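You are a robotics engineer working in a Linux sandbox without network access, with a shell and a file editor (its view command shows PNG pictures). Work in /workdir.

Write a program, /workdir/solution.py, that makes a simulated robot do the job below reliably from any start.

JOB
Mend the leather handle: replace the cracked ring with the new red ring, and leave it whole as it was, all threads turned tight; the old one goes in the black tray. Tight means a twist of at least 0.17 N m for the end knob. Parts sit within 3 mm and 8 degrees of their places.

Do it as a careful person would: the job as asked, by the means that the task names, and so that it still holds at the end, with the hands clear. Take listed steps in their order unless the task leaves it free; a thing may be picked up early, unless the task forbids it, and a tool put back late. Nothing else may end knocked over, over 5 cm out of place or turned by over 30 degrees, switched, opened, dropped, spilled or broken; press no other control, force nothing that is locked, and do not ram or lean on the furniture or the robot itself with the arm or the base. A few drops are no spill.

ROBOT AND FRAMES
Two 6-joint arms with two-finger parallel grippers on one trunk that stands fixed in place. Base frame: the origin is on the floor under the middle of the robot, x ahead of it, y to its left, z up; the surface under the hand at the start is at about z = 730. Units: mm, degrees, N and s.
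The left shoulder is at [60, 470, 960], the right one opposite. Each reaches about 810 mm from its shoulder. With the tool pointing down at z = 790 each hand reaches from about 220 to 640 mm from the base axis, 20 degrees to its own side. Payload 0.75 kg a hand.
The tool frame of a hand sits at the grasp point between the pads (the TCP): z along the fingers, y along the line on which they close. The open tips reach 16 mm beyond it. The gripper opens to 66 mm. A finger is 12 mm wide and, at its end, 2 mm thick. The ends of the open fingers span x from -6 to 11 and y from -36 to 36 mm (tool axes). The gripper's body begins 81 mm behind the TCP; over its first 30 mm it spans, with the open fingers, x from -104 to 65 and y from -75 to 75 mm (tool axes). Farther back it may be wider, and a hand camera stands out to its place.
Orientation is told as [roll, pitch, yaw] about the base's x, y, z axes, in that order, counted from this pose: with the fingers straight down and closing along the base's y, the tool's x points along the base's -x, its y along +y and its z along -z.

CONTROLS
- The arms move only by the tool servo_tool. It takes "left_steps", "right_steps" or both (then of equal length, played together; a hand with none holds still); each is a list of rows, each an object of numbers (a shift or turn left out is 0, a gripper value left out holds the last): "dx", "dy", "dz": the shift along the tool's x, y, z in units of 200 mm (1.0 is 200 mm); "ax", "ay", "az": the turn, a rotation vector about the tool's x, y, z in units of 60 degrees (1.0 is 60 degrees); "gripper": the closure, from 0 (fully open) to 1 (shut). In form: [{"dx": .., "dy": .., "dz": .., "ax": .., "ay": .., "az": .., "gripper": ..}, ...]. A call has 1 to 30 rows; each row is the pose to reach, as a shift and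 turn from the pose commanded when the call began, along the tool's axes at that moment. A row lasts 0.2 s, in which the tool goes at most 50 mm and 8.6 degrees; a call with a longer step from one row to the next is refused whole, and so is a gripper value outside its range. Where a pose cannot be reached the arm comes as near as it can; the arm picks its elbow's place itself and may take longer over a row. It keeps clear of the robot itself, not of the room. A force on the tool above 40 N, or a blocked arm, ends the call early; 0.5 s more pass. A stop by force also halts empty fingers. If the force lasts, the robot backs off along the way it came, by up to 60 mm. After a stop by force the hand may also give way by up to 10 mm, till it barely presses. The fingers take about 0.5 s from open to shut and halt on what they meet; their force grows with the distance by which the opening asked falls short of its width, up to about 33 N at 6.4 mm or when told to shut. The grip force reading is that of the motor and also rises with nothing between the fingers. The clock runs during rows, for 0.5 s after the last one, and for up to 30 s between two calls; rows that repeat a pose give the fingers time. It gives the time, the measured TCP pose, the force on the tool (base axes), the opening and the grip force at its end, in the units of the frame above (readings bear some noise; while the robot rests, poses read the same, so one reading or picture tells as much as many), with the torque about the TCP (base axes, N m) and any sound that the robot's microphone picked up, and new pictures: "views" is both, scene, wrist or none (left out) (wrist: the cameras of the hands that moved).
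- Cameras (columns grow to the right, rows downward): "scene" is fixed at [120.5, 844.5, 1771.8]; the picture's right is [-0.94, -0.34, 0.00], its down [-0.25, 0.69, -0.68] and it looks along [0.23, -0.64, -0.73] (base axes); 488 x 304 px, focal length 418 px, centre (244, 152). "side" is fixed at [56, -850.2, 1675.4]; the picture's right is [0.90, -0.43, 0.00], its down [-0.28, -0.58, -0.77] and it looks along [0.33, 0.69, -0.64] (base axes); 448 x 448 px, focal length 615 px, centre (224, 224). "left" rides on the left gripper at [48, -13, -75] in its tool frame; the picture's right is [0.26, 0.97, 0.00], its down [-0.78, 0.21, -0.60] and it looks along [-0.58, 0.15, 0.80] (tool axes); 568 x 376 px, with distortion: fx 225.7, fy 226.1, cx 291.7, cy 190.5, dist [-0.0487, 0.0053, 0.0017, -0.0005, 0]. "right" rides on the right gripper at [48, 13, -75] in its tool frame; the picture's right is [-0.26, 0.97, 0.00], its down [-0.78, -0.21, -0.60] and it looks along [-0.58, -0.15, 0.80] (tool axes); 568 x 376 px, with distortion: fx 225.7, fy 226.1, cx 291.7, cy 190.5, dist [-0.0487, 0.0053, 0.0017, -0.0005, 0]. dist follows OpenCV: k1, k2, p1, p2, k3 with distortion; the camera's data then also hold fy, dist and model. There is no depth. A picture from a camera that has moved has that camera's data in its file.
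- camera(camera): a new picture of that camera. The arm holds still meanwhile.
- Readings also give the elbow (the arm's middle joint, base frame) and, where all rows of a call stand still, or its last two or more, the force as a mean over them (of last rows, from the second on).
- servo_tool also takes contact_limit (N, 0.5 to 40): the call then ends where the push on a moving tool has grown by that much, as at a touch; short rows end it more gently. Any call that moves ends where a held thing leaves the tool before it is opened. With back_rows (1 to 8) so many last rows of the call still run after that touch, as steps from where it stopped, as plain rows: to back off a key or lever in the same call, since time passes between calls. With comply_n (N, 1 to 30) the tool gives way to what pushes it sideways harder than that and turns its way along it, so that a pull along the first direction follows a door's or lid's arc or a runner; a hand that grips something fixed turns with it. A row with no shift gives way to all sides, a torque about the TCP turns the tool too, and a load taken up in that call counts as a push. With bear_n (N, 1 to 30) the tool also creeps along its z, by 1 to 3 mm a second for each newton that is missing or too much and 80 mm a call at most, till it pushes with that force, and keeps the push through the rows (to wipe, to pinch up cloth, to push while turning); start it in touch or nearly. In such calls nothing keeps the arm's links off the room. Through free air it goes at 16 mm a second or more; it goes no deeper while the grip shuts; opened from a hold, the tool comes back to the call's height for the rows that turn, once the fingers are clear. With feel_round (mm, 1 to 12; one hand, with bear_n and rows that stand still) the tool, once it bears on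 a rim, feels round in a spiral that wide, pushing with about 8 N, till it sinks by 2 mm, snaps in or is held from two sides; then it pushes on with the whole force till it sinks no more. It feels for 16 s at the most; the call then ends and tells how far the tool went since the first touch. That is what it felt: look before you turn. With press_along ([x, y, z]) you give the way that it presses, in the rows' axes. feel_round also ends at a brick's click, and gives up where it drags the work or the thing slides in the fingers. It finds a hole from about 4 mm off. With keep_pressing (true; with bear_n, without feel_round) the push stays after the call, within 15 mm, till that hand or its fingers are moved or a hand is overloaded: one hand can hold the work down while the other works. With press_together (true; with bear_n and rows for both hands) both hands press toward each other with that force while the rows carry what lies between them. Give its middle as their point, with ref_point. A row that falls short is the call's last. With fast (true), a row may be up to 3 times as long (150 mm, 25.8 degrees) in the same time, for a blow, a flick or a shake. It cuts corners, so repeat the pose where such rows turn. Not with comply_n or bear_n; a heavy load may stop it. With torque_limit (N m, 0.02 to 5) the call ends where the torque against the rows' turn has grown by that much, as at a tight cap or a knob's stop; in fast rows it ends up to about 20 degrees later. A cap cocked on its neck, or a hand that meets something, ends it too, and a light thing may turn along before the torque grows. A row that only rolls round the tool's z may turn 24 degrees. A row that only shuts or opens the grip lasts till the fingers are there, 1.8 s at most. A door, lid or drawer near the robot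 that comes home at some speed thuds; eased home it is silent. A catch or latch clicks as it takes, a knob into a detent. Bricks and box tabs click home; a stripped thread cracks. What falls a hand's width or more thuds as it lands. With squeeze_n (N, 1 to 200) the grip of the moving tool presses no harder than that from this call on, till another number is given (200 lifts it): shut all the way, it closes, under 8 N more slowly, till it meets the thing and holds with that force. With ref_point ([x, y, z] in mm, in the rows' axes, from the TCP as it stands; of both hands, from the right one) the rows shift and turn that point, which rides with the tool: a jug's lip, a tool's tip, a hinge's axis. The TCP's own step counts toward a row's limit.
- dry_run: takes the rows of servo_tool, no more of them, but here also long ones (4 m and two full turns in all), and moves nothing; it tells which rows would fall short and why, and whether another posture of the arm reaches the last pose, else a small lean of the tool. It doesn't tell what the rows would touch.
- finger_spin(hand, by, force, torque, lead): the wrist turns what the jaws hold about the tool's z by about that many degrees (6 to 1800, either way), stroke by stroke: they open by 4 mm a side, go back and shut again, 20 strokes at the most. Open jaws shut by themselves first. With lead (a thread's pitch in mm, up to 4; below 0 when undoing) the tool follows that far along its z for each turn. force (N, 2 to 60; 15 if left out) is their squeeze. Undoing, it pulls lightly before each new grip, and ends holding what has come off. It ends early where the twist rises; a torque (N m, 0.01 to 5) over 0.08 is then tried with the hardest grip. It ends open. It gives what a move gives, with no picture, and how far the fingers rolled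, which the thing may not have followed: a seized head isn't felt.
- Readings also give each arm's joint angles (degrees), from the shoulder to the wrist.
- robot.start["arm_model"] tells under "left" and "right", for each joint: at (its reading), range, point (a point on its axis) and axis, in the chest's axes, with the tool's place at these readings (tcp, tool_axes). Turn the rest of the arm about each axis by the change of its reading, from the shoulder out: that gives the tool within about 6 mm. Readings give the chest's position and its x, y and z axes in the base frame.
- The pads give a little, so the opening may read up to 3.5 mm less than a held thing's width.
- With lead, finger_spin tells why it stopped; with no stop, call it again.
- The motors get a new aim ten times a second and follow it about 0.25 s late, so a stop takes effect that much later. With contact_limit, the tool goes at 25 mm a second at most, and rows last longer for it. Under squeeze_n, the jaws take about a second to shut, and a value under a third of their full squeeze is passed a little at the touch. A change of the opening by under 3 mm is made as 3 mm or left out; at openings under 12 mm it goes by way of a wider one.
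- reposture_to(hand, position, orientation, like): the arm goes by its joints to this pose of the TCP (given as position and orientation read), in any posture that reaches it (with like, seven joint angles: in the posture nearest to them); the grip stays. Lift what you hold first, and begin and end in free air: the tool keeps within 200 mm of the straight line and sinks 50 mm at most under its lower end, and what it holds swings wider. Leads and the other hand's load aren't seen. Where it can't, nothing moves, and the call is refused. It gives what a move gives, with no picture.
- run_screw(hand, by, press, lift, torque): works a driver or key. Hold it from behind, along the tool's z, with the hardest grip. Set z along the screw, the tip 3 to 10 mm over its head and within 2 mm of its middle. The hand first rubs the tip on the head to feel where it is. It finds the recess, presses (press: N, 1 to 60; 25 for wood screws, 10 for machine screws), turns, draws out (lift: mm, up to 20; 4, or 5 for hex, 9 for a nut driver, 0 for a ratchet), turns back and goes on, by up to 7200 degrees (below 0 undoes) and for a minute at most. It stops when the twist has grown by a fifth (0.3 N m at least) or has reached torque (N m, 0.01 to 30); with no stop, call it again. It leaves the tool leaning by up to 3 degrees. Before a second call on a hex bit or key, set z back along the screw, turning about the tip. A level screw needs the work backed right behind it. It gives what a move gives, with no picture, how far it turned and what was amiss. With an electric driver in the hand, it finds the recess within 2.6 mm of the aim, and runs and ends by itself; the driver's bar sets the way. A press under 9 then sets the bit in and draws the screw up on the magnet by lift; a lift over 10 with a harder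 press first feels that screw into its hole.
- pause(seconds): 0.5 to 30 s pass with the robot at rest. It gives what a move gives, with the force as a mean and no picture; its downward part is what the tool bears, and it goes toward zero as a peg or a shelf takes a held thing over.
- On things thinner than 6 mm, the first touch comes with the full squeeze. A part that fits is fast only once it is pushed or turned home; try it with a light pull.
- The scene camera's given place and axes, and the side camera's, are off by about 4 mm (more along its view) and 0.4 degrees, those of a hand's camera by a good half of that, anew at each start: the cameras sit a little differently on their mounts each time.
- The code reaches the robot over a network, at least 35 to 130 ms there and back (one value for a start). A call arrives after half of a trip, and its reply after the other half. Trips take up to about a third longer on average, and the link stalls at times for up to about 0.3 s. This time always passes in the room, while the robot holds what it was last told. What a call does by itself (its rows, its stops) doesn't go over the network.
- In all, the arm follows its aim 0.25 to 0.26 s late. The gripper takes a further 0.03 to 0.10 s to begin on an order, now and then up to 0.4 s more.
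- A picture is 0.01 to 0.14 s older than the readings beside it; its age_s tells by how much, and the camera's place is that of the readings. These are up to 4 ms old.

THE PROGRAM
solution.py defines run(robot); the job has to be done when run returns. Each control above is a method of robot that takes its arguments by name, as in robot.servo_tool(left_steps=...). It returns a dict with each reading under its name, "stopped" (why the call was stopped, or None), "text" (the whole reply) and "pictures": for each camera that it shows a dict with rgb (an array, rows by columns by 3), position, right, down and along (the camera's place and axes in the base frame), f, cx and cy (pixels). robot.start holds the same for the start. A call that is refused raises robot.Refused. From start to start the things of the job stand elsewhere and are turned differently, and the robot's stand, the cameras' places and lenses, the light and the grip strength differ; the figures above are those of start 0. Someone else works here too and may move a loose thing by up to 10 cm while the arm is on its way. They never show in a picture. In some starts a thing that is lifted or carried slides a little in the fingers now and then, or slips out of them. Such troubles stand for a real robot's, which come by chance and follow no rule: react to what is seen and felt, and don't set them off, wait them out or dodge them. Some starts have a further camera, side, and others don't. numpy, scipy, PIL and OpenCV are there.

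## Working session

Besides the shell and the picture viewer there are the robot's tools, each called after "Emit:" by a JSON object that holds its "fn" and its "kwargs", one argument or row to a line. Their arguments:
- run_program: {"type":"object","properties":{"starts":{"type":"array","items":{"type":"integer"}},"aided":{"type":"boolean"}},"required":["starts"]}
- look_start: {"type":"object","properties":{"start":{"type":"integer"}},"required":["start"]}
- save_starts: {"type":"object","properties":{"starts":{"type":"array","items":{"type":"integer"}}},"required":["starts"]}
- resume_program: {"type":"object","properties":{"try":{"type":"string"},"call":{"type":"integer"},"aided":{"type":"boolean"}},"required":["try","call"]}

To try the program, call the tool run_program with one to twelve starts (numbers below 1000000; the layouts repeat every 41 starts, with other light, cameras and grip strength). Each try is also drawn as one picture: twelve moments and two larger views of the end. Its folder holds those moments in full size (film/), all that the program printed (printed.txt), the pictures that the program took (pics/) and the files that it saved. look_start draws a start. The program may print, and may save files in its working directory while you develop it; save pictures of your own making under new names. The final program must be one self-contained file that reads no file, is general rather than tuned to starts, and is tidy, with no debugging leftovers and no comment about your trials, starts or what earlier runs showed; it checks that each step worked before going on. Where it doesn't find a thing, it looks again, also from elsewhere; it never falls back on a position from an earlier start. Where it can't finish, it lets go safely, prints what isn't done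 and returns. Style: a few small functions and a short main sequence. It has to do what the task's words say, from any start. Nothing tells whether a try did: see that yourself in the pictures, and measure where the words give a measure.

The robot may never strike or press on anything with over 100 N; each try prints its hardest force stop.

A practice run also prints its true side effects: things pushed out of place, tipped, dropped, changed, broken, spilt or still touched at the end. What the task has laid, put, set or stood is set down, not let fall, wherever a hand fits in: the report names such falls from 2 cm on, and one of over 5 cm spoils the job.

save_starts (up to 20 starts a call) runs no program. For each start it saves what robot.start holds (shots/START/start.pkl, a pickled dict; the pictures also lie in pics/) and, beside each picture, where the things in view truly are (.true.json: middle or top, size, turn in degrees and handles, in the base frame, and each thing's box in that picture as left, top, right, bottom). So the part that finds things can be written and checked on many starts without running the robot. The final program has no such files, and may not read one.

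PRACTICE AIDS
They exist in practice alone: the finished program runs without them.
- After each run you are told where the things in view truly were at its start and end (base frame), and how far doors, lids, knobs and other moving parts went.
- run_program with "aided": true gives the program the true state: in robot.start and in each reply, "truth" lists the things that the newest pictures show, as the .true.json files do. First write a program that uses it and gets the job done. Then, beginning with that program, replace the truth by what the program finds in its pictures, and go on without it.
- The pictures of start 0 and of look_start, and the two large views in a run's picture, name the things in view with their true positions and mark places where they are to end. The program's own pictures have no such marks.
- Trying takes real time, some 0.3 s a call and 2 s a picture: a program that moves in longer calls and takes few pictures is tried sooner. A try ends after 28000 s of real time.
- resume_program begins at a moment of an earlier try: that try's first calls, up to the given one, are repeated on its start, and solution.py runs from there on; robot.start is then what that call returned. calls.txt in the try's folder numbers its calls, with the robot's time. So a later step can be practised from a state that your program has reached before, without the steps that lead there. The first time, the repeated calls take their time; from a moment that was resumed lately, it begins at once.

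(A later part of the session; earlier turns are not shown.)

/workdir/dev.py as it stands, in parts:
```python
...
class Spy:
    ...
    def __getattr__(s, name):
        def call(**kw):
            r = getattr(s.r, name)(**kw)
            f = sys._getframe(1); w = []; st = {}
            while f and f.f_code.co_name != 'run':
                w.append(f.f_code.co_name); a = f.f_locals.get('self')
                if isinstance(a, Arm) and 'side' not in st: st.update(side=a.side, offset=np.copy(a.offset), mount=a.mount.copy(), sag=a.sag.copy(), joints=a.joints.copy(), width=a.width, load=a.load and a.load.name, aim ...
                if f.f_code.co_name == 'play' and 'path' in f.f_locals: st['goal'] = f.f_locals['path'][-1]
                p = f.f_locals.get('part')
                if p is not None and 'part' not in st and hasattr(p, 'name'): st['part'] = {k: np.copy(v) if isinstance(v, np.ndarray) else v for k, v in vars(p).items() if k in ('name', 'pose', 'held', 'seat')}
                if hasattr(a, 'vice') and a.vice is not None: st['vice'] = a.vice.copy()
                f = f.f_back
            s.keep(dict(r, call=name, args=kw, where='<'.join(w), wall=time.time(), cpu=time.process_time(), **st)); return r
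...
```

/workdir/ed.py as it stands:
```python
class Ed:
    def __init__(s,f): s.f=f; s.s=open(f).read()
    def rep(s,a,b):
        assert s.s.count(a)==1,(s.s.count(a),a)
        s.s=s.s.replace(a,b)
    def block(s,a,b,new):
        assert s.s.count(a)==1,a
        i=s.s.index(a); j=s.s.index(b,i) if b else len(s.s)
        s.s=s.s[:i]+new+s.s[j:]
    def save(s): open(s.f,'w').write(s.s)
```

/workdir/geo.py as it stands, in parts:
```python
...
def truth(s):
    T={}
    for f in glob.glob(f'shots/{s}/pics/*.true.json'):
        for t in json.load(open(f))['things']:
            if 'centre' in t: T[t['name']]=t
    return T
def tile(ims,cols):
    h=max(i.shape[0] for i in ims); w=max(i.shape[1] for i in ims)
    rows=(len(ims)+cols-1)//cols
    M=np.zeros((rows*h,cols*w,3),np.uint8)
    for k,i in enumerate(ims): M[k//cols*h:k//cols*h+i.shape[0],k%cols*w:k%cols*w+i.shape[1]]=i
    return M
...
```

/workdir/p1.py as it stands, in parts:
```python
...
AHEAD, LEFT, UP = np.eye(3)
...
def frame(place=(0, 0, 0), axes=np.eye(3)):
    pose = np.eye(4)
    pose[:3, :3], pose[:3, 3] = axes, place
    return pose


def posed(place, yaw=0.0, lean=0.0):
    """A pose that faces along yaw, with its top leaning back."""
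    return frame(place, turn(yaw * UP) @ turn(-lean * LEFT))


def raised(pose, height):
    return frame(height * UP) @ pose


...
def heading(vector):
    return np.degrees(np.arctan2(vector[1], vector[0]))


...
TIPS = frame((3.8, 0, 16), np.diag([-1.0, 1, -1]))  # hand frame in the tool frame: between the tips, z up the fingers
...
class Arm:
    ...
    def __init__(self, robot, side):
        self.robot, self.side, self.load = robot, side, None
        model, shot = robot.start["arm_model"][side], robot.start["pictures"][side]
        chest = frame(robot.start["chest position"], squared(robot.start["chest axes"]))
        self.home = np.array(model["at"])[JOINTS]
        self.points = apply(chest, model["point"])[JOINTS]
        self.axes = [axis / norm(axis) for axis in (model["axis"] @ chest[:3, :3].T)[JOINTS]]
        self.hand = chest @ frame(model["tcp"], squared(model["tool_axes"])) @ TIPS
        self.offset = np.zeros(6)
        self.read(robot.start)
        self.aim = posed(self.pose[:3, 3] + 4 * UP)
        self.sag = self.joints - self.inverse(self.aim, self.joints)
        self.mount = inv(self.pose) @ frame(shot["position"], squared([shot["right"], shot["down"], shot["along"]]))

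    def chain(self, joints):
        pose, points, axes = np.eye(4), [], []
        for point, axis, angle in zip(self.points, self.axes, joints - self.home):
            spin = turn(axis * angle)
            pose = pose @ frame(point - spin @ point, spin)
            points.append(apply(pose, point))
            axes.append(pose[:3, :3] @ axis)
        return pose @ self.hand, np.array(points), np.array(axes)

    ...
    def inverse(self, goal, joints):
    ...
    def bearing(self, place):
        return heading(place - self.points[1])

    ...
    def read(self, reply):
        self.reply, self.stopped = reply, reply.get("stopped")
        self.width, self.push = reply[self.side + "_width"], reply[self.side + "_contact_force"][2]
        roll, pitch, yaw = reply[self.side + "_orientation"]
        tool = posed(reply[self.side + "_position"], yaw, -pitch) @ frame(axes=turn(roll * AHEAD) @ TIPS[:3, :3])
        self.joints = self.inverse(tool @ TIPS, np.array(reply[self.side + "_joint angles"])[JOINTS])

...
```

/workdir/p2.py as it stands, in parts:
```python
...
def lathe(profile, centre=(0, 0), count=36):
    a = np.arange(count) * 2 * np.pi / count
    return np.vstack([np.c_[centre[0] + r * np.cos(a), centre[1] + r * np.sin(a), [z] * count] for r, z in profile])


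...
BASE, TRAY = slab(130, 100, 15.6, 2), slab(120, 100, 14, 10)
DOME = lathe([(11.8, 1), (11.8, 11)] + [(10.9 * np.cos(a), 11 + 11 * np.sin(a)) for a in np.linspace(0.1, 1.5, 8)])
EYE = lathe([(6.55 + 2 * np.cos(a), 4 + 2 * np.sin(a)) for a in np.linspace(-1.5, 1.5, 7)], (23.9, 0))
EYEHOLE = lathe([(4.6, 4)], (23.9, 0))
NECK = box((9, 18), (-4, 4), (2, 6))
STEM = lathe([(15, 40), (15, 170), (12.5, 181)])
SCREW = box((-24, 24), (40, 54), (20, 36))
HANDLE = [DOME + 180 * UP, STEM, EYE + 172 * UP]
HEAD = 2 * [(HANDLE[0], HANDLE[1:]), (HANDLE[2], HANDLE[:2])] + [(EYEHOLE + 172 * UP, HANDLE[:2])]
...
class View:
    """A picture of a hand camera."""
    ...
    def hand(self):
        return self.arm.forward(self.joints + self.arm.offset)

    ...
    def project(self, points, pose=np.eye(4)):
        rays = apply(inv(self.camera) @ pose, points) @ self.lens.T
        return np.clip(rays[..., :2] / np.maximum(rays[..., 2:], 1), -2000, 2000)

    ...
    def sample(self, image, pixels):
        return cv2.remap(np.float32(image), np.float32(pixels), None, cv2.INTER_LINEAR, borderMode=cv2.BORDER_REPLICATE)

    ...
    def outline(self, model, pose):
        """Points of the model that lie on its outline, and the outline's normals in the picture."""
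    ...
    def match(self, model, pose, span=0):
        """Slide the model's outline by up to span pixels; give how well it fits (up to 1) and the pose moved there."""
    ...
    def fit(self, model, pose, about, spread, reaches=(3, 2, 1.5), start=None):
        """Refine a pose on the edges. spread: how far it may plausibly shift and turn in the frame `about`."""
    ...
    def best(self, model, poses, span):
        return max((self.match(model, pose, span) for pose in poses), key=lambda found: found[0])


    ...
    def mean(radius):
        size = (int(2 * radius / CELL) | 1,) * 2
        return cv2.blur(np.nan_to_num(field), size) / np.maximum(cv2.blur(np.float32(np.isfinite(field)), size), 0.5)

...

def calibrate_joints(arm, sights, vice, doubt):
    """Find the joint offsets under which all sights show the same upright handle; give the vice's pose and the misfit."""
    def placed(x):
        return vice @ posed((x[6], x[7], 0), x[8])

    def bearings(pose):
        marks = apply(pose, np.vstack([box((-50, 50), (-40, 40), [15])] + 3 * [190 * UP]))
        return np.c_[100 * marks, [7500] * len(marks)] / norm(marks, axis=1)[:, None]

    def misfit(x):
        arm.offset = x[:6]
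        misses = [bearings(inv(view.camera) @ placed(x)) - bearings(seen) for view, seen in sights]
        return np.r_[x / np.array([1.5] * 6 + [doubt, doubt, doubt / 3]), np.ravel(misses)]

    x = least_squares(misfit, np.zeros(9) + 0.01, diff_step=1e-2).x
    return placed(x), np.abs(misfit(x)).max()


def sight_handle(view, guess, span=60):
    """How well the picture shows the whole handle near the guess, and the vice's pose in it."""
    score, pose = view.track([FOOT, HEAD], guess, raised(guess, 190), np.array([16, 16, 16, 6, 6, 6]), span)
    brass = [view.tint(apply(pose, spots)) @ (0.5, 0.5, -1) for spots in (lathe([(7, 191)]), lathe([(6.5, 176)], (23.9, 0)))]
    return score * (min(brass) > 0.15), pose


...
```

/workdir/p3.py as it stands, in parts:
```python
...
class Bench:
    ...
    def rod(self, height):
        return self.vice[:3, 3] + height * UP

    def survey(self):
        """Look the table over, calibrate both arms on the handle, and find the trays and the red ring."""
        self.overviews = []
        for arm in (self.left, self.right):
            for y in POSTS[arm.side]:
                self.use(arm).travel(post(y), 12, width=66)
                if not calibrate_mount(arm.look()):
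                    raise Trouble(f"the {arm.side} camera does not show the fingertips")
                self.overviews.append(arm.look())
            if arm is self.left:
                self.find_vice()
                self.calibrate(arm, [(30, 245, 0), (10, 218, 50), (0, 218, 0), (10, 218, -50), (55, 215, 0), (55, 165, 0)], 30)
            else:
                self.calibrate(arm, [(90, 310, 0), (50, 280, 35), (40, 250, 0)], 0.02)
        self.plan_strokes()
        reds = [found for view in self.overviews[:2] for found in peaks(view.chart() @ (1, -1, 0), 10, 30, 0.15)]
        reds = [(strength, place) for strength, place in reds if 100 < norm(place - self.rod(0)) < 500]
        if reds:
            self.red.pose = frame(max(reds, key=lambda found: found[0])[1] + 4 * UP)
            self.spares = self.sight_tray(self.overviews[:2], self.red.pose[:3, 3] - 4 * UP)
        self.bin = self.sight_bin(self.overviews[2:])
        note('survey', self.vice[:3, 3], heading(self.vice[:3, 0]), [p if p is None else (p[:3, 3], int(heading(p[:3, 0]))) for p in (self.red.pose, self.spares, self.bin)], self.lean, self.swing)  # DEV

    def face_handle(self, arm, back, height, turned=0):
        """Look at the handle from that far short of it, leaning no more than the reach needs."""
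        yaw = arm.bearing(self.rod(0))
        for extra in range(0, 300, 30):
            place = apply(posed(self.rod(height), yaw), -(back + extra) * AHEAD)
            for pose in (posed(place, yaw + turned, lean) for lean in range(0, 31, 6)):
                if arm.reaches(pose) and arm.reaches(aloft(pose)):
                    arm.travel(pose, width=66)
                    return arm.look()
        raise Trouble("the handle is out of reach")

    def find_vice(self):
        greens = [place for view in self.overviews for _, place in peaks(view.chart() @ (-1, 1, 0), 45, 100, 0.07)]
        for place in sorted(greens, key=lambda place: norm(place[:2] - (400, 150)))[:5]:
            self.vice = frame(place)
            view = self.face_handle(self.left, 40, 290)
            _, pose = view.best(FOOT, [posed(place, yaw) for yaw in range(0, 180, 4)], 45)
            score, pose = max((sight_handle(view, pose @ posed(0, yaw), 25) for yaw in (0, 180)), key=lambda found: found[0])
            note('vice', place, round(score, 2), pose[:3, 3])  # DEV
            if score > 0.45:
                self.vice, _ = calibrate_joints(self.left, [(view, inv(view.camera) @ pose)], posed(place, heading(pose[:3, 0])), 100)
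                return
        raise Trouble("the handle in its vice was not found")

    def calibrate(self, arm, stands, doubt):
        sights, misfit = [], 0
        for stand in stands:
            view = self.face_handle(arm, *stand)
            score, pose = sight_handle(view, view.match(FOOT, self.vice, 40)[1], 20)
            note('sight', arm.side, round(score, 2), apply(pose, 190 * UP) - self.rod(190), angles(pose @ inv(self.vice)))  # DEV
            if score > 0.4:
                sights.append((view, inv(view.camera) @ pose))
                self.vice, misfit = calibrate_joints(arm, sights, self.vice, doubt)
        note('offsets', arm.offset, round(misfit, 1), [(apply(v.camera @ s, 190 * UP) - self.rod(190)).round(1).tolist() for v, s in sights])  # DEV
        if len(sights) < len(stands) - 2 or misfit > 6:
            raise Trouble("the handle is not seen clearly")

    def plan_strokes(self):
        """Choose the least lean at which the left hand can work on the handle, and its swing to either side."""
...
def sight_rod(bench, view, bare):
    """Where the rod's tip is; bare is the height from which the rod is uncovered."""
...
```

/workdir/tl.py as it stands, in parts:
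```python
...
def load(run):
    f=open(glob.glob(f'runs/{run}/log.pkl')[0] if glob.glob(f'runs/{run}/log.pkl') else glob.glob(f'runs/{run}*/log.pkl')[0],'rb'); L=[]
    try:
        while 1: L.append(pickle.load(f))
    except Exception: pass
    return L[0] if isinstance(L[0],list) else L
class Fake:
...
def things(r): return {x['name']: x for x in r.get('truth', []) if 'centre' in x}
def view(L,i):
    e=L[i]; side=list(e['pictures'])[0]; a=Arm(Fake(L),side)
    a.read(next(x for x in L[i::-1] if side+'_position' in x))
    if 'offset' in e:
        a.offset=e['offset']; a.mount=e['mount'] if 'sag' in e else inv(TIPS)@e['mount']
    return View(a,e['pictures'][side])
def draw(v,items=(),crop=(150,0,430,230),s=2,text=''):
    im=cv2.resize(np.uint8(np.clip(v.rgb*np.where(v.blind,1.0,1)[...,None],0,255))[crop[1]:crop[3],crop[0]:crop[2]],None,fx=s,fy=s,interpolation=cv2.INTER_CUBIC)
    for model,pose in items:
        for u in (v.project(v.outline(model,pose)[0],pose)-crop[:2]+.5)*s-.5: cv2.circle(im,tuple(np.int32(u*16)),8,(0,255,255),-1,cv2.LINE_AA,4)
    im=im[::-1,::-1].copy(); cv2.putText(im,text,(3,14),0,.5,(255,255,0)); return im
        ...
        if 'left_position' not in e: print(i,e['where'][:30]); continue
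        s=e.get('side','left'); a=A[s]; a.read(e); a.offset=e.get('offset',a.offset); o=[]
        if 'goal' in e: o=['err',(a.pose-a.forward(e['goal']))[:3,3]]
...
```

View /workdir/v/a.png

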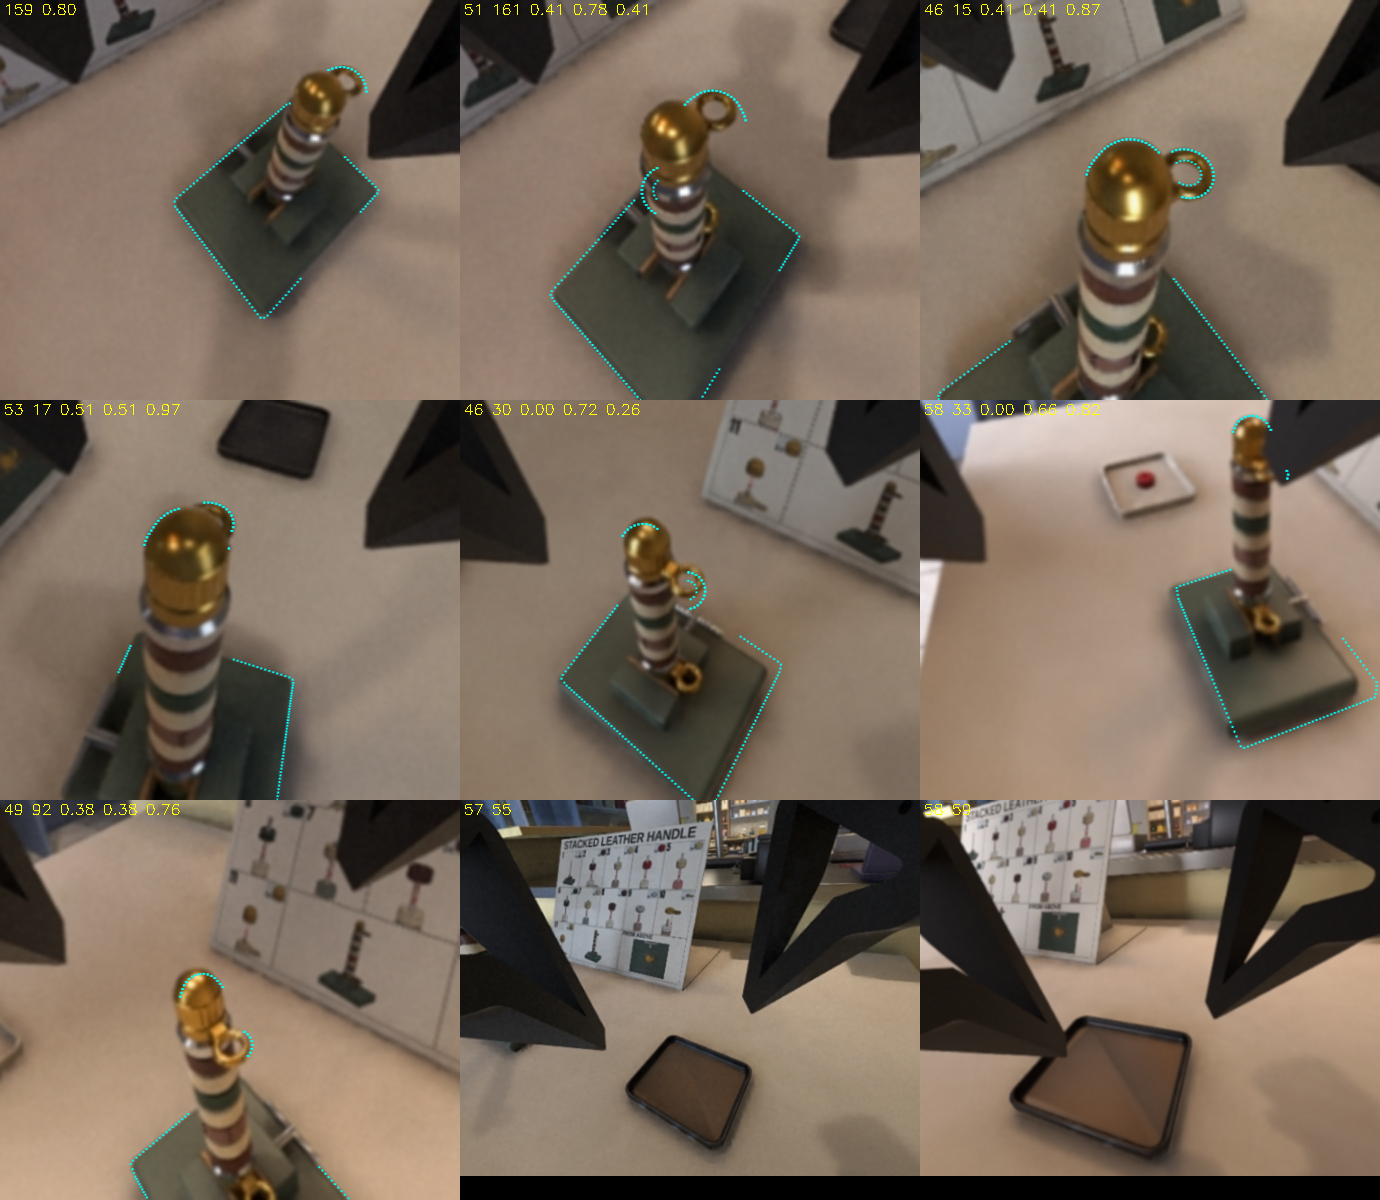

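```bash
cd /workdir && python3 - <<'EOF'
from ed import Ed
e=Ed('p1.py')
e.rep("        self.offset = np.zeros(6)\n","        self.offset, self.origin = np.zeros(6), np.eye(4)\n")
e.rep("self.inverse(tool @ TIPS,","self.inverse(self.origin @ tool @ TIPS,")
e.rep('''    def chain(self, joints):''','''    def shift(self, vector):
        """Correct where the whole arm is taken to stand."""
        self.points = self.points + vector
        self.origin, self.hand, self.aim = frame(vector) @ np.array([self.origin, self.hand, self.aim])

    def chain(self, joints):''')
e.save()
e=Ed('p2.py')
e.block("HANDLE = [","# -----",'''CROWN = np.vstack([DOME[DOME[:, 2] > 11] + 180 * UP, lathe([(11.3, 172.3), (11.3, 190)])])
HANDLE = [CROWN, NECK + 172 * UP, EYE + 172 * UP, STEM]
HEAD = 2 * [(CROWN, HANDLE[1:3]), (EYE + 172 * UP, HANDLE[:2])] + [(EYEHOLE + 172 * UP, HANDLE[:2])]
FOOT = [(BASE, HANDLE + [SCREW])]


''')
e.rep("def calibrate_joints(arm, sights, vice, doubt):","def calibrate_joints(arm, sights, vice):")
e.rep("x / np.array([1.5] * 6 + [doubt, doubt, doubt / 3])","x / (0.7, 0.7, 0.7, 2.5, 2.5, 2.5, 50, 50, 15)")
e.save()
e=Ed('p3.py')
e.rep("(55, 165, 0)], 30)","(55, 165, 0)])")
e.rep("[(90, 310, 0), (50, 280, 35), (40, 250, 0)], 0.02)","[(150, 280, 0), (110, 245, 0), (130, 215, 0)])")
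e.rep("posed(place, heading(pose[:3, 0])), 100)","posed(place, heading(pose[:3, 0])))")
e.rep("def calibrate(self, arm, stands, doubt):","def calibrate(self, arm, stands):")
e.rep('''                self.vice, misfit = calibrate_joints(arm, sights, self.vice, doubt)
''','''                vice, misfit = calibrate_joints(arm, sights, self.vice)
                if arm is self.left:
                    self.vice = vice
                arm.shift((self.vice - vice)[:3, 3])
''')
e.rep("for lean in range(0, 31, 6)):","for lean in range(back // 60 * 12, 31, 6)):")
e.save()
e=Ed('dev.py'); e.rep("st.update(side=a.side,","st.update(side=a.side, origin=a.origin[:3, 3].copy(),"); e.save()
e=Ed('tl.py')
e.rep("    a.read(next(x for x in L[i::-1] if side+'_position' in x))","    a.shift(e.get('origin',np.zeros(3))); a.read(next(x for x in L[i::-1] if side+'_position' in x))")
e.rep("a=A[s]; a.read(e);","a=A[s]; a.shift(e.get('origin',np.zeros(3))-a.origin[:3,3]); a.read(e);")
e.save()
EOF
cat > t7.py <<'EOF'
from tl import *
import tl; tl.note=lambda *a:None
def redo(L,show=None):
    b=Bench(Fake(L)); A=dict(left=b.left,right=b.right); S={s:[] for s in A}; sc=[]; ims=[]
    def V(i):
        e=L[i]; a=A[e['side']]; a.read(next(x for x in L[i::-1] if 'left_position' in x)); a.mount=e['mount']; return View(a,e['pictures'][a.side])
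    def out(): print('  ',*sc,b.vice[:2,3],A['left'].offset,A['right'].offset,b.right.origin[:2,3],M)
    M={}; n=0
    for i,e in enumerate(L):
        if e['where'].startswith('look<face_handle<find_vice'):
            if sc and n<2: out()
            n+=1; S={s:[] for s in A}; b.left.offset=np.zeros(6); b.right.offset=np.zeros(6); b.right.shift(-b.right.origin[:3,3])
            v=V(i); place=e['vice'][:3,3]
            _, pose = v.best(FOOT, [posed(place, yaw) for yaw in range(0, 180, 4)], 45)
            r=sorted([sight_handle(v, pose @ posed(0, yaw), 25) for yaw in (0, 180)],key=lambda f:-f[0]); p=r[0][1]
            sc=[f'V{r[0][0]:.2f}/{r[1][0]:.2f}'+('' if heading(p[:3,0])<0 else 'WRONG')]
            if n>2: print(sc[0],end=' ')
            b.vice,_=calibrate_joints(b.left, [(v, inv(v.camera) @ p)], posed(place, heading(p[:3, 0])))
        if e['where'].startswith('look<face_handle<calibrate') and n in (1,6):
            a=A[e['side']]
            v=V(i); s,p=sight_handle(v,v.match(FOOT,b.vice,40)[1],20); sc.append(round(float(s),2))
            if s<.5: ims.append(draw(v,[(FOOT+HEAD,p)],(170,0,400,200),1.6,f'{i} {s:.2f} {v.match(FOOT,p)[0]:.2f} {v.match(HEAD,p)[0]:.2f}'))
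            if s>.4:
                S[a.side].append((v,inv(v.camera)@p)); vice,m=calibrate_joints(a,S[a.side],b.vice); M[a.side[0]]=round(float(m),1)
                if a is b.left: b.vice=vice
                a.shift((b.vice-vice)[:3,3])
    out()
    dz=[];rod=[];ring=[]
    for i,e in enumerate(L):
        if e['where'].startswith('send<grip<set_down') and e['side']=='left':
            a=A['left']; a.read(L[i-1]); dz.append((a.pose@e['part']['held'])[2,3]-730)
        if e['where'].startswith('look<thread') and L[i-1]['where'].startswith('send<play<settle<travel'):
            rod.append(sight_rod(b,V(i),e['part']['seat'])-b.rod(191))
        if e['where'].startswith('look<sight_part') and e['part']['name'] in('cracked ring','red ring') and len(ring)<3:
            v=V(i); T=things(e).get(e['part']['name'])
            if T and norm(v.hand[:3,3]-T['centre'])<90:
                g=frame(np.array(T['centre'])-7*UP); s,p=v.match(b.cracked.model,g,50)
                p=v.fit(b.cracked.model,p,raised(p,7),np.array([20,20,20,.3,.3,1]),(4,3,2,1.5)); ring.append((e['side'][0],(p-g)[:3,3].round(1).tolist()))
    if ring: print('       dz',np.array(dz[:5]),'rod',np.mean(rod,0)[:2] if rod else '',ring)
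    return ims
if __name__=='__main__':
  all=[]
  for run in sorted(os.listdir('runs')):
    if run[:3] in sys.argv[1:]:
        L=load(run); print(run,end=''); all+=redo(L)
  if all: save('v/a.png',tile(all[:12],4))
EOF
rm -f v/a.png; python3 t7.py 012 013
cat > t9.py <<'EOF'
import tl,pickle
from tl import *
tl.note=lambda *a:None
for s in range(40):
    L=[pickle.load(open(f'shots/{s}/start.pkl','rb'))]; T=truth(s); b=Bench(Fake(L)); o=[]
    for d in ((0,0),(14,-14),(14,14)):
      b.vice=posed([*np.add(T['cracked ring']['centre'][:2],d),730],T['handle vice']['yaw'])
      try: b.plan_strokes()
      except Trouble: o.append(('plan',d))
      for arm,stands in ((b.left,[(40,290,0),(30, 245, 0), (10, 218, 50), (0, 218, 0), (10, 218, -50), (55, 215, 0), (55, 165, 0)]),(b.right,[(150, 280, 0), (110, 245, 0), (130, 215, 0)])):
        def tr(p,**k): arm.joints=arm.inverse(p,np.array([-arm.bearing(p[:3,3]),30,90,0,60,0]))
        arm.travel=tr; arm.look=lambda:View(arm,L[0]['pictures'][arm.side]) if d==(0,0) and arm is b.right else None
        for st in stands:
            try:
                v=b.face_handle(arm,*st)
                if v:
                    vis=[1-v.sample(v.blind,v.project(v.outline(m,b.vice)[0],b.vice)[None]).mean() for m in (FOOT,HEAD)]
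                    if min(vis)<.8: o.append((st,np.round(vis,2).tolist()))
            except Trouble: o.append(('unreach',st,d))
    if o: print(s,o)
EOF
python3 t9.py
```

```text
012_start0   V0.79/0.00 0.8 0.6 0.59 0.46 0.8 0.77 0.72 0.35 0.57 [483.8  70.1] [-0.   0.  -0.   0.2  0.   2.1] [ 0.   0.5  0.2 -4.  -2.3  2.1] [-12.9  18.6] {'l': 1.2, 'r': 1.6}
       dz [0.1 0.5 0.5 0.7 0.1] rod  [('l', [-1.3, 4.2, 0.9]), ('r', [3.7, 4.6, 0.2]), ('r', [3.1, 4.4, -0.4])]
012_start1   V0.75/0.00 0.76 0.8 0.75 0.71 0.81 0.77 0.59 0.61 0.77 [374.3  67.2] [ 0.   0.5 -0.8 -0.5  0.5 -0.8] [-0.  -0.1 -0.2 -2.4  1.8  0.2] [-4.6 10.9] {'l': 1.1, 'r': 1.7}
       dz [3.3 1.3 1.3 1.6 0.9] rod [0. 0.] [('r', [-10.2, 7.6, 5.3]), ('r', [-10.5, 7.1, 1.6]), ('r', [-10.0, 7.1, 6.0])]
012_start4   V0.79/0.00 [422.3 225.8] [-0.   0.   0.   1.3  0.2  0. ] [0. 0. 0. 0. 0. 0.] [0. 0.] {}
   V0.76/0.00 [422.3 225.8] [-0.   0.   0.   1.3  0.1  0. ] [0. 0. 0. 0. 0. 0.] [0. 0.] {}
       dz [0.  0.6 0.1 0.1 0.1] rod  [('l', [-5.1, -7.0, 1.7]), ('r', [-10.4, 7.2, 5.1]), ('r', [-11.0, 7.0, 3.5])]
012_start7   V0.73/0.00 0.76 0.69 0.73 0.77 0.81 0.79 0.68 0.47 0.73 [435.5 122.9] [-0.   0.2 -0.   0.1  1.4 -0.1] [ 0.  -0.2 -0.1  1.1 -0.  -2.1] [-2.2  6.5] {'l': 0.7, 'r': 1.3}
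       dz [-1.2 -0.9 -1.2 -0.9 -1.8] rod  [('l', [-6.5, -0.1, -0.2]), ('r', [-1.9, 1.7, 1.8]), ('r', [-1.0, 1.4, -0.0])]
013_start43   V0.74/0.00 0.8 0.83 0.81 0.79 0.81 0.8 0.58 0.69 0.59 [503.3 129.8] [-0.   0.1  0.4 -2.8  0.9  0.1] [ 0.   0.  -0.2  1.4 -1.5  3.3] [-0.6 16.6] {'l': 1.4, 'r': 1.3}
       dz [] rod  [('l', [-8.0, 5.6, -2.8]), ('l', [-6.8, 5.6, -2.8])]
013_start44   V0.62/0.00 0.74 0.69 0.74 0.78 0.75 0.7 0.44 [398.4 228.1] [-0.   0.5 -0.1 -3.8  1.5  1.5] [ 0.  -0.8 -0.4 -2.   0.1 -1.1] [-25.1 -10.8] {'l': 1.5, 'r': 1.1}
V0.68/0.00 V0.69/0.00 V0.72/0.00 V0.69/0.00    V0.69/0.00 0.74 0.72 0.76 0.78 0.73 0.71 0.79 [398.3 227.9] [ 0.   0.5 -0.1 -3.8  1.6  1.2] [ 0.   0.2  0.2 -1.1  1.3 -0.6] [ 2.1 25.8] {'l': 1.5, 'r': 0.5}
013_start46   V0.79/0.00 0.76 0.68 0.4 0.69 0.73 0.68 0.67 0.41 0.62 [440.8  27.4] [ 0.   0.2  0.  -2.3 -1.6 -0.4] [ 0.   0.1  0.2 -1.5 -1.1  2.1] [ 5.2 18. ] {'l': 1.0, 'r': 0.8}
       dz [] rod  [('l', [6.4, 5.0, -0.2]), ('l', [7.3, 4.5, -0.5])]
013_start47   V0.76/0.00 0.79 0.75 0.78 0.77 0.8 0.79 0.73 [386.5 217.4] [-0.   0.3 -0.3  2.3 -1.   1. ] [ 0.   0.2  0.1 -0.6 -0.  -0.3] [3.3 9. ] {'l': 1.1, 'r': 0.2}
V0.75/0.00 V0.81/0.00 V0.82/0.00 V0.78/0.00    V0.78/0.00 0.8 0.78 0.79 0.82 0.79 0.78 0.73 [386.4 217.5] [-0.   0.3 -0.2  2.3 -1.   0.8] [-0.   0.2  0.1 -0.6  0.  -0.3] [ 5.2 10.4] {'l': 1.0, 'r': 0.3}
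013_start49   V0.84/0.00 0.82 0.74 0.8 0.78 0.83 0.84 0.49 [455.1 117.4] [-0.   0.2 -0.1 -0.6  0.  -0.9] [ 0.  -0.8 -0.4  0.5  1.6  0.3] [-3.3 -2.2] {'l': 1.1, 'r': 1.1}
V0.84/0.00 V0.81/0.00 V0.82/0.00 V0.85/0.00    V0.85/0.00 0.83 0.82 0.8 0.83 0.84 0.83 0.39 [455.4 117.3] [-0.   0.1 -0.1 -0.6  0.  -0.5] [0. 0. 0. 0. 0. 0.] [0. 0.] {'l': 1.1, 'r': 1.1}
013_start51   V0.75/0.00 0.75 0.85 0.48 0.67 0.75 0.75 0.66 [390.5  14.8] [ 0.   0.4 -0.1 -1.7 -0.5 -2.5] [-0.   0.7  0.4 -1.2  0.9  0.2] [20.7  8.7] {'l': 3.8, 'r': 1.0}
V0.82/0.00 V0.84/0.00 V0.80/0.00 V0.64/0.00    V0.64/0.00 0.76 0.81 0.45 0.69 0.68 0.71 [386.6  12.1] [-0.   0.3 -0.  -0.8 -0.3 -4.5] [0. 0. 0. 0. 0. 0.] [0. 0.] {'l': 1.8, 'r': 1.0}
013_start53   V0.00/0.00WRONG 0.0 0.0 0.0 0.24 0.0 0.0 0.0 0.41 0.0 [450.5  54.3] [-0.1 -0.3 -0.2  7.8 -0.2  0.1] [ 0.1 -0.1 -0.1 -4.8  0.2 -2.3] [-50.8  -3.2] {'r': 1.9}
       dz [] rod  [('l', [-0.6, -21.6, 3.3]), ('l', [3.1, -20.4, 3.7])]
013_start57   V0.77/0.00 0.75 0.81 0.81 0.8 0.81 0.74 0.67 0.63 0.41 [497.8 138.1] [-0.   0.5 -0.6 -3.3 -0.3  0.3] [ 0.  -0.5 -0.2  2.4 -0.8  1.5] [ 6.4 -3.9] {'l': 1.3, 'r': 1.8}
       dz [] rod  [('l', [1.8, 10.9, 1.1]), ('l', [2.4, 11.1, -0.7])]
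013_start58   V0.71/0.00 0.75 0.79 0.81 0.75 0.76 0.76 0.55 0.0 0.49 [519.1 181.6] [-0.   0.4 -0.3 -1.5  3.8  1.5] [ 0.  -0.5 -0.3 -2.  -0.2 -1.5] [-40.8 -19.1] {'l': 1.5, 'r': 0.8}
       dz [] rod  [('l', [-14.5, 4.4, -1.8]), ('l', [-13.5, 4.7, -2.4])]
013_start60   V0.75/0.00 0.8 0.74 0.76 0.75 0.81 0.73 0.8 [519.5 232.7] [ 0.   0.5 -0.5 -3.4  1.3  2. ] [-0.   0.   0.   1.2  0.5  0.6] [18.5 22.6] {'l': 1.4, 'r': 0.5}
V0.71/0.00 V0.80/0.00 V0.78/0.00 V0.71/0.00    V0.71/0.00 0.81 0.77 0.8 0.75 0.82 0.77 0.78 [519.8 232.9] [ 0.   0.5 -0.5 -3.4  1.3  2.2] [-0.   0.1  0.   1.3  0.7  0.7] [22.  24.4] {'l': 1.4, 'r': 0.5}
0 [('plan', (14, -14))]
5 [('plan', (14, -14))]
35 [((150, 280, 0), [0.7900000214576721, 1.0])]
```

View /workdir/v/a.png

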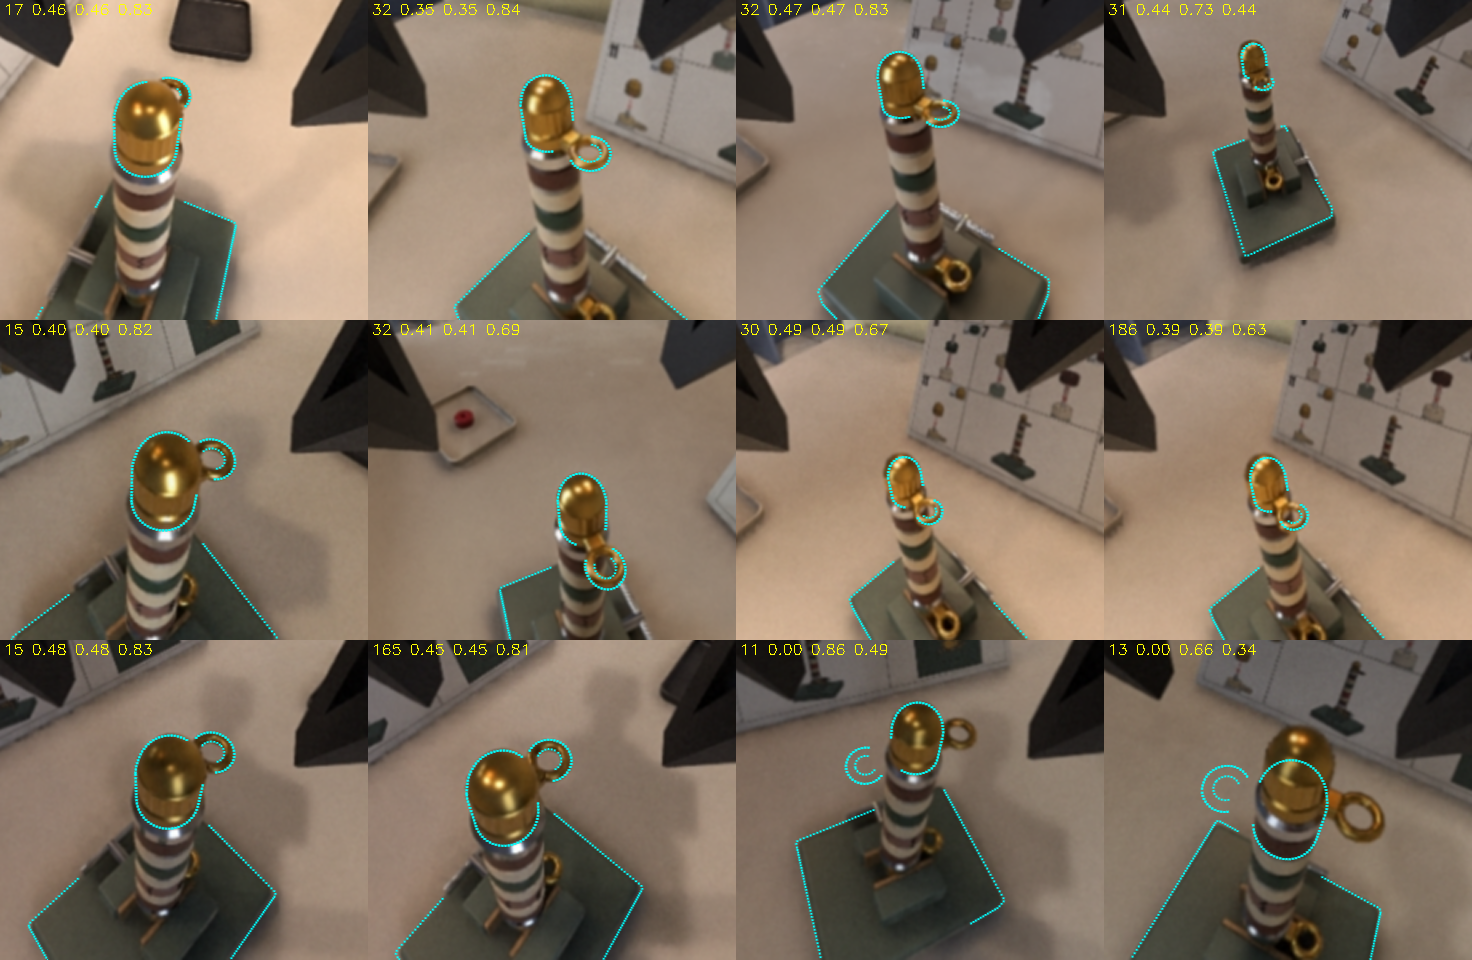

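```bash
cd /workdir && wc -l p1.py p2.py p3.py dev.py && cat p1.py
```

```text
  253 p1.py
  276 p2.py
  601 p3.py
   31 dev.py
 1161 total
"""Mend the stacked leather handle: swap the cracked ring for the red one and close it up again."""
import cv2
import numpy as np
from numpy.linalg import inv, norm
from scipy.ndimage import gaussian_filter1d
from scipy.optimize import least_squares


class Trouble(Exception):
    """A step could not be done."""


class Slipped(Trouble):
    """The held part has left the fingers."""


# ---------------------------------------------------------------- geometry (mm, degrees)

AHEAD, LEFT, UP = np.eye(3)
TABLE = 730.0
CRUISE = TABLE + 222


def turn(vector):
    return cv2.Rodrigues(np.radians(vector))[0]


def angles(matrix):
    return np.degrees(cv2.Rodrigues(np.array(matrix[:3, :3]))[0].ravel())


def frame(place=(0, 0, 0), axes=np.eye(3)):
    pose = np.eye(4)
    pose[:3, :3], pose[:3, 3] = axes, place
    return pose


def posed(place, yaw=0.0, lean=0.0):
    """A pose that faces along yaw, with its top leaning back."""
    return frame(place, turn(yaw * UP) @ turn(-lean * LEFT))


def raised(pose, height):
    return frame(height * UP) @ pose


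def aloft(pose):
    return raised(pose, max(0, CRUISE - pose[2, 3]))


def apply(pose, points):
    return np.asarray(points) @ pose[:3, :3].T + pose[:3, 3]


def heading(vector):
    return np.degrees(np.arctan2(vector[1], vector[0]))


def tilt(pose):
    return np.degrees(np.arccos(np.clip(pose[2, 2], -1, 1)))


def wrap(angle):
    return (angle + 180) % 360 - 180


def squared(axes):
    left, _, right = np.linalg.svd(np.transpose(axes))
    return left @ right


def steps(a, b, shift, swing):
    """How many steps of at most that shift and swing lie between two poses."""
    return max(norm((b - a)[:3, 3]) / shift, norm(angles(b @ inv(a))) / swing)


def between(a, b, share):
    return frame(a[:3, 3] + share * (b - a)[:3, 3], turn(share * angles(b @ inv(a))) @ a[:3, :3])


def ease(count):
    return (1 - np.cos(np.linspace(0, np.pi, int(1.5 * count) + 3)[1:])) / 2


# ---------------------------------------------------------------- arms

JOINTS = [0, 1, 3, 4, 5, 6]
TIPS = frame((3.8, 0, 16), np.diag([-1.0, 1, -1]))  # hand frame in the tool frame: between the tips, z up the fingers
FRICTION = np.array([0.22, 0.72, 0.42, 0.13, 0.03, 0.2])  # how far a moving joint trails its command
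RUN_UP = np.array([0.45, 0.3, 0.4, -0.8, -0.7, 0.6])  # joint travel that takes up the backlash


class Arm:
    """One arm. Its poses are those of the hand frame, corrected by the calibrated joint offsets."""

    def __init__(self, robot, side):
        self.robot, self.side, self.load = robot, side, None
        model, shot = robot.start["arm_model"][side], robot.start["pictures"][side]
        chest = frame(robot.start["chest position"], squared(robot.start["chest axes"]))
        self.home = np.array(model["at"])[JOINTS]
        self.points = apply(chest, model["point"])[JOINTS]
        self.axes = [axis / norm(axis) for axis in (model["axis"] @ chest[:3, :3].T)[JOINTS]]
        self.hand = chest @ frame(model["tcp"], squared(model["tool_axes"])) @ TIPS
        self.offset, self.origin = np.zeros(6), np.eye(4)
        self.read(robot.start)
        self.aim = posed(self.pose[:3, 3] + 4 * UP)
        self.sag = self.joints - self.inverse(self.aim, self.joints)
        self.mount = inv(self.pose) @ frame(shot["position"], squared([shot["right"], shot["down"], shot["along"]]))

    def shift(self, vector):
        """Correct where the whole arm is taken to stand."""
        self.points = self.points + vector
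        self.origin, self.hand, self.aim = frame(vector) @ np.array([self.origin, self.hand, self.aim])

    def chain(self, joints):
        pose, points, axes = np.eye(4), [], []
        for point, axis, angle in zip(self.points, self.axes, joints - self.home):
            spin = turn(axis * angle)
            pose = pose @ frame(point - spin @ point, spin)
            points.append(apply(pose, point))
            axes.append(pose[:3, :3] @ axis)
        return pose @ self.hand, np.array(points), np.array(axes)

    def forward(self, joints):
        return self.chain(joints)[0]

    def inverse(self, goal, joints):
        for _ in range(25):
            pose, points, axes = self.chain(joints)
            miss = np.r_[(goal - pose)[:3, 3], 3 * angles(goal @ inv(pose))]
            if np.abs(miss).max() < 0.01:
                return joints
            slope = np.c_[np.radians(np.cross(axes, pose[:3, 3] - points)), 3 * axes]
            step = np.linalg.solve(slope @ slope.T + 1e-3 * np.eye(6), slope @ miss)
            joints = joints + step * min(1, 20 / np.abs(step).max())
        raise Trouble(f"the {self.side} arm cannot reach {goal[:3, 3].round()}")

    def bearing(self, place):
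        return heading(place - self.points[1])

    def reaches(self, pose):
        """Whether the pose keeps elbow and wrist well away from straight and from their stops."""
        bearing = self.bearing(pose[:3, 3])
        if not 200 < norm(apply(pose, (3.8, 0, 216)) - self.points[1]) < 582:
            return False
        try:
            joints = self.inverse(pose, np.array([-bearing, 30, 90, 0, 60, wrap(heading(pose[:3, 0]) - bearing)]))
        except Trouble:
            return False
        return joints[1] < 65 and abs(joints[3]) < 75 and 16 < joints[4] < 118 and abs(joints[5]) < 160

    def read(self, reply):
        self.reply, self.stopped = reply, reply.get("stopped")
        self.width, self.push = reply[self.side + "_width"], reply[self.side + "_contact_force"][2]
        roll, pitch, yaw = reply[self.side + "_orientation"]
        tool = posed(reply[self.side + "_position"], yaw, -pitch) @ frame(axes=turn(roll * AHEAD) @ TIPS[:3, :3])
        self.joints = self.inverse(self.origin @ tool @ TIPS, np.array(reply[self.side + "_joint angles"])[JOINTS])

    @property
    def pose(self):
        return self.forward(self.joints + self.offset)

    def send(self, aims, width=None, **options):
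        """Command the poses row by row, until they are through or a call is stopped."""
        rows, swing = [], 25 if options.get("fast") else 8.4
        for a, b in zip([self.aim] + aims, aims):
            rows += [between(a, b, share) for share in np.linspace(0, 1, int(steps(a, b, 48, swing)) + 2)[1:]]
        for first in range(0, len(rows), 30):
            call, back = [], TIPS @ inv(self.aim)
            for aim in rows[first:first + 30]:
                step = back @ aim @ inv(TIPS)
                values = [*step[:3, 3] / 200, *angles(step) / 60] + ([] if width is None else [1 - width / 66])
                call.append(dict(zip(("dx", "dy", "dz", "ax", "ay", "az", "gripper"), np.round(values, 7).tolist())))
            self.read(self.robot.servo_tool(**{self.side + "_steps": call}, **options))
            self.aim = self.forward(self.joints) if self.stopped else aim
            if "out of reach" in self.reply["text"]:
                self.aim = self.forward(self.joints - self.sag)
                raise Trouble(f"the {self.side} arm fell short of its goal")
            if self.load and self.width < 17:
                self.load = None
                raise Slipped("a part slipped out of the fingers")
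            if self.stopped:
                return

    def play(self, path, free=True, **options):
        """Follow joint angles, leading each joint by its friction. In free air, learn how the joints sag."""
        start, way, aims = self.pose, 0, []
        for last, joints in zip([self.joints + self.offset] + path, path):
            way = np.clip(0.6 * way + (joints - last) / 0.05, -1, 1)
            command = joints - self.offset - self.sag + FRICTION * way
            aims.append(self.forward(command))
        self.send(aims, **options)
        if free and not self.stopped:
            lag = self.joints - command
            sag = np.where(np.abs(way) == 1, lag + FRICTION * way, np.clip(self.sag, lag - FRICTION, lag + FRICTION))
            self.sag += (sag - self.sag) * min(0.9, 0.45 + steps(start, self.pose, 200, 90))

    def route(self, goals, pace, swing=8.0):
        """Joint angles along straight lines through the goals, turning the way that the wrist allows."""
        marks, path = [], [self.joints + self.offset]
        for pose in [self.pose] + goals:
            bearing = self.bearing(pose[:3, 3])
            marks.append(np.r_[pose[:3, 3], bearing + wrap(heading(pose[:3, 0]) - bearing), np.degrees(np.arcsin(pose[2, 0]))])
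        for a, b in zip(marks, marks[1:]):
            for share in ease(max(norm((b - a)[:3]) / pace, norm((b - a)[3:]) / swing)):
                *place, yaw, lean = a + share * (b - a)
                path.append(self.inverse(posed(place, yaw, lean), path[-1]))
        return path[1:]

    def move(self, goal, pace=40.0, swing=8.0, **options):
        self.play(self.route([goal], pace, swing), fast=swing > 8, **options)

    def settle(self, goal, tolerance=1.5, via=(), **options):
        """Come to rest at the goal, always from the same side of each joint's backlash."""
        *path, target = self.route([*via, goal], 44 if via else 25)
        path = [joints - RUN_UP * min(1, 2 / (len(path) - i)) for i, joints in enumerate(path)]
        for _ in range(6):
            self.play(path + [target - RUN_UP * share for share in (1, 0.55, 0.2, 0)], **options)
            if self.stopped:
                raise Trouble(f"the {self.side} hand met something")
            if norm((self.pose - goal)[:3, 3] * (1, 1, 0.7)) < tolerance or self.push > 12:
                return
            path, tolerance = [target - RUN_UP], tolerance * 1.1

    def travel(self, goal, tolerance=4.0, **options):
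        """Go to the goal; if it is not close by, pass over the top of the handle."""
        start, via = self.pose, []
        if norm((goal - start)[:2, 3]) > 30 or norm(angles(goal @ inv(start))) > 20:
            via = [aloft(pose) for pose in (start, goal) if pose[2, 3] < CRUISE - 8]
        self.settle(goal, tolerance, via, **options)

    def press(self, depth):
        """Sink gently by up to that depth; tell whether something stopped the hand."""
        goal = raised(self.pose, -depth)
        for _ in range(4):
            before = self.pose[2, 3]
            self.move(goal, 2.5, free=False, contact_limit=6)
            if not self.stopped or before - self.pose[2, 3] < 1:
                break
        return self.pose[2, 3] > goal[2, 3] + 2

    def feel(self, radius):
        """Bear down lightly and feel round for a hole."""
        down = (TIPS @ inv(self.forward(self.joints)) @ self.forward(self.route([raised(self.pose, -20)], 20)[-1] - self.offset) @ inv(TIPS))[:3, 3]
        self.send([self.aim] * 2, bear_n=5, feel_round=radius, press_along=(down / norm(down)).tolist())

    def grip(self, width):
        """Take any strain off the arm and set the opening."""
        self.load = None
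        self.send([self.forward(self.joints - self.sag)] * 2, width)

    def look(self):
        return View(self, self.robot.camera(camera=self.side)["pictures"][self.side])
```

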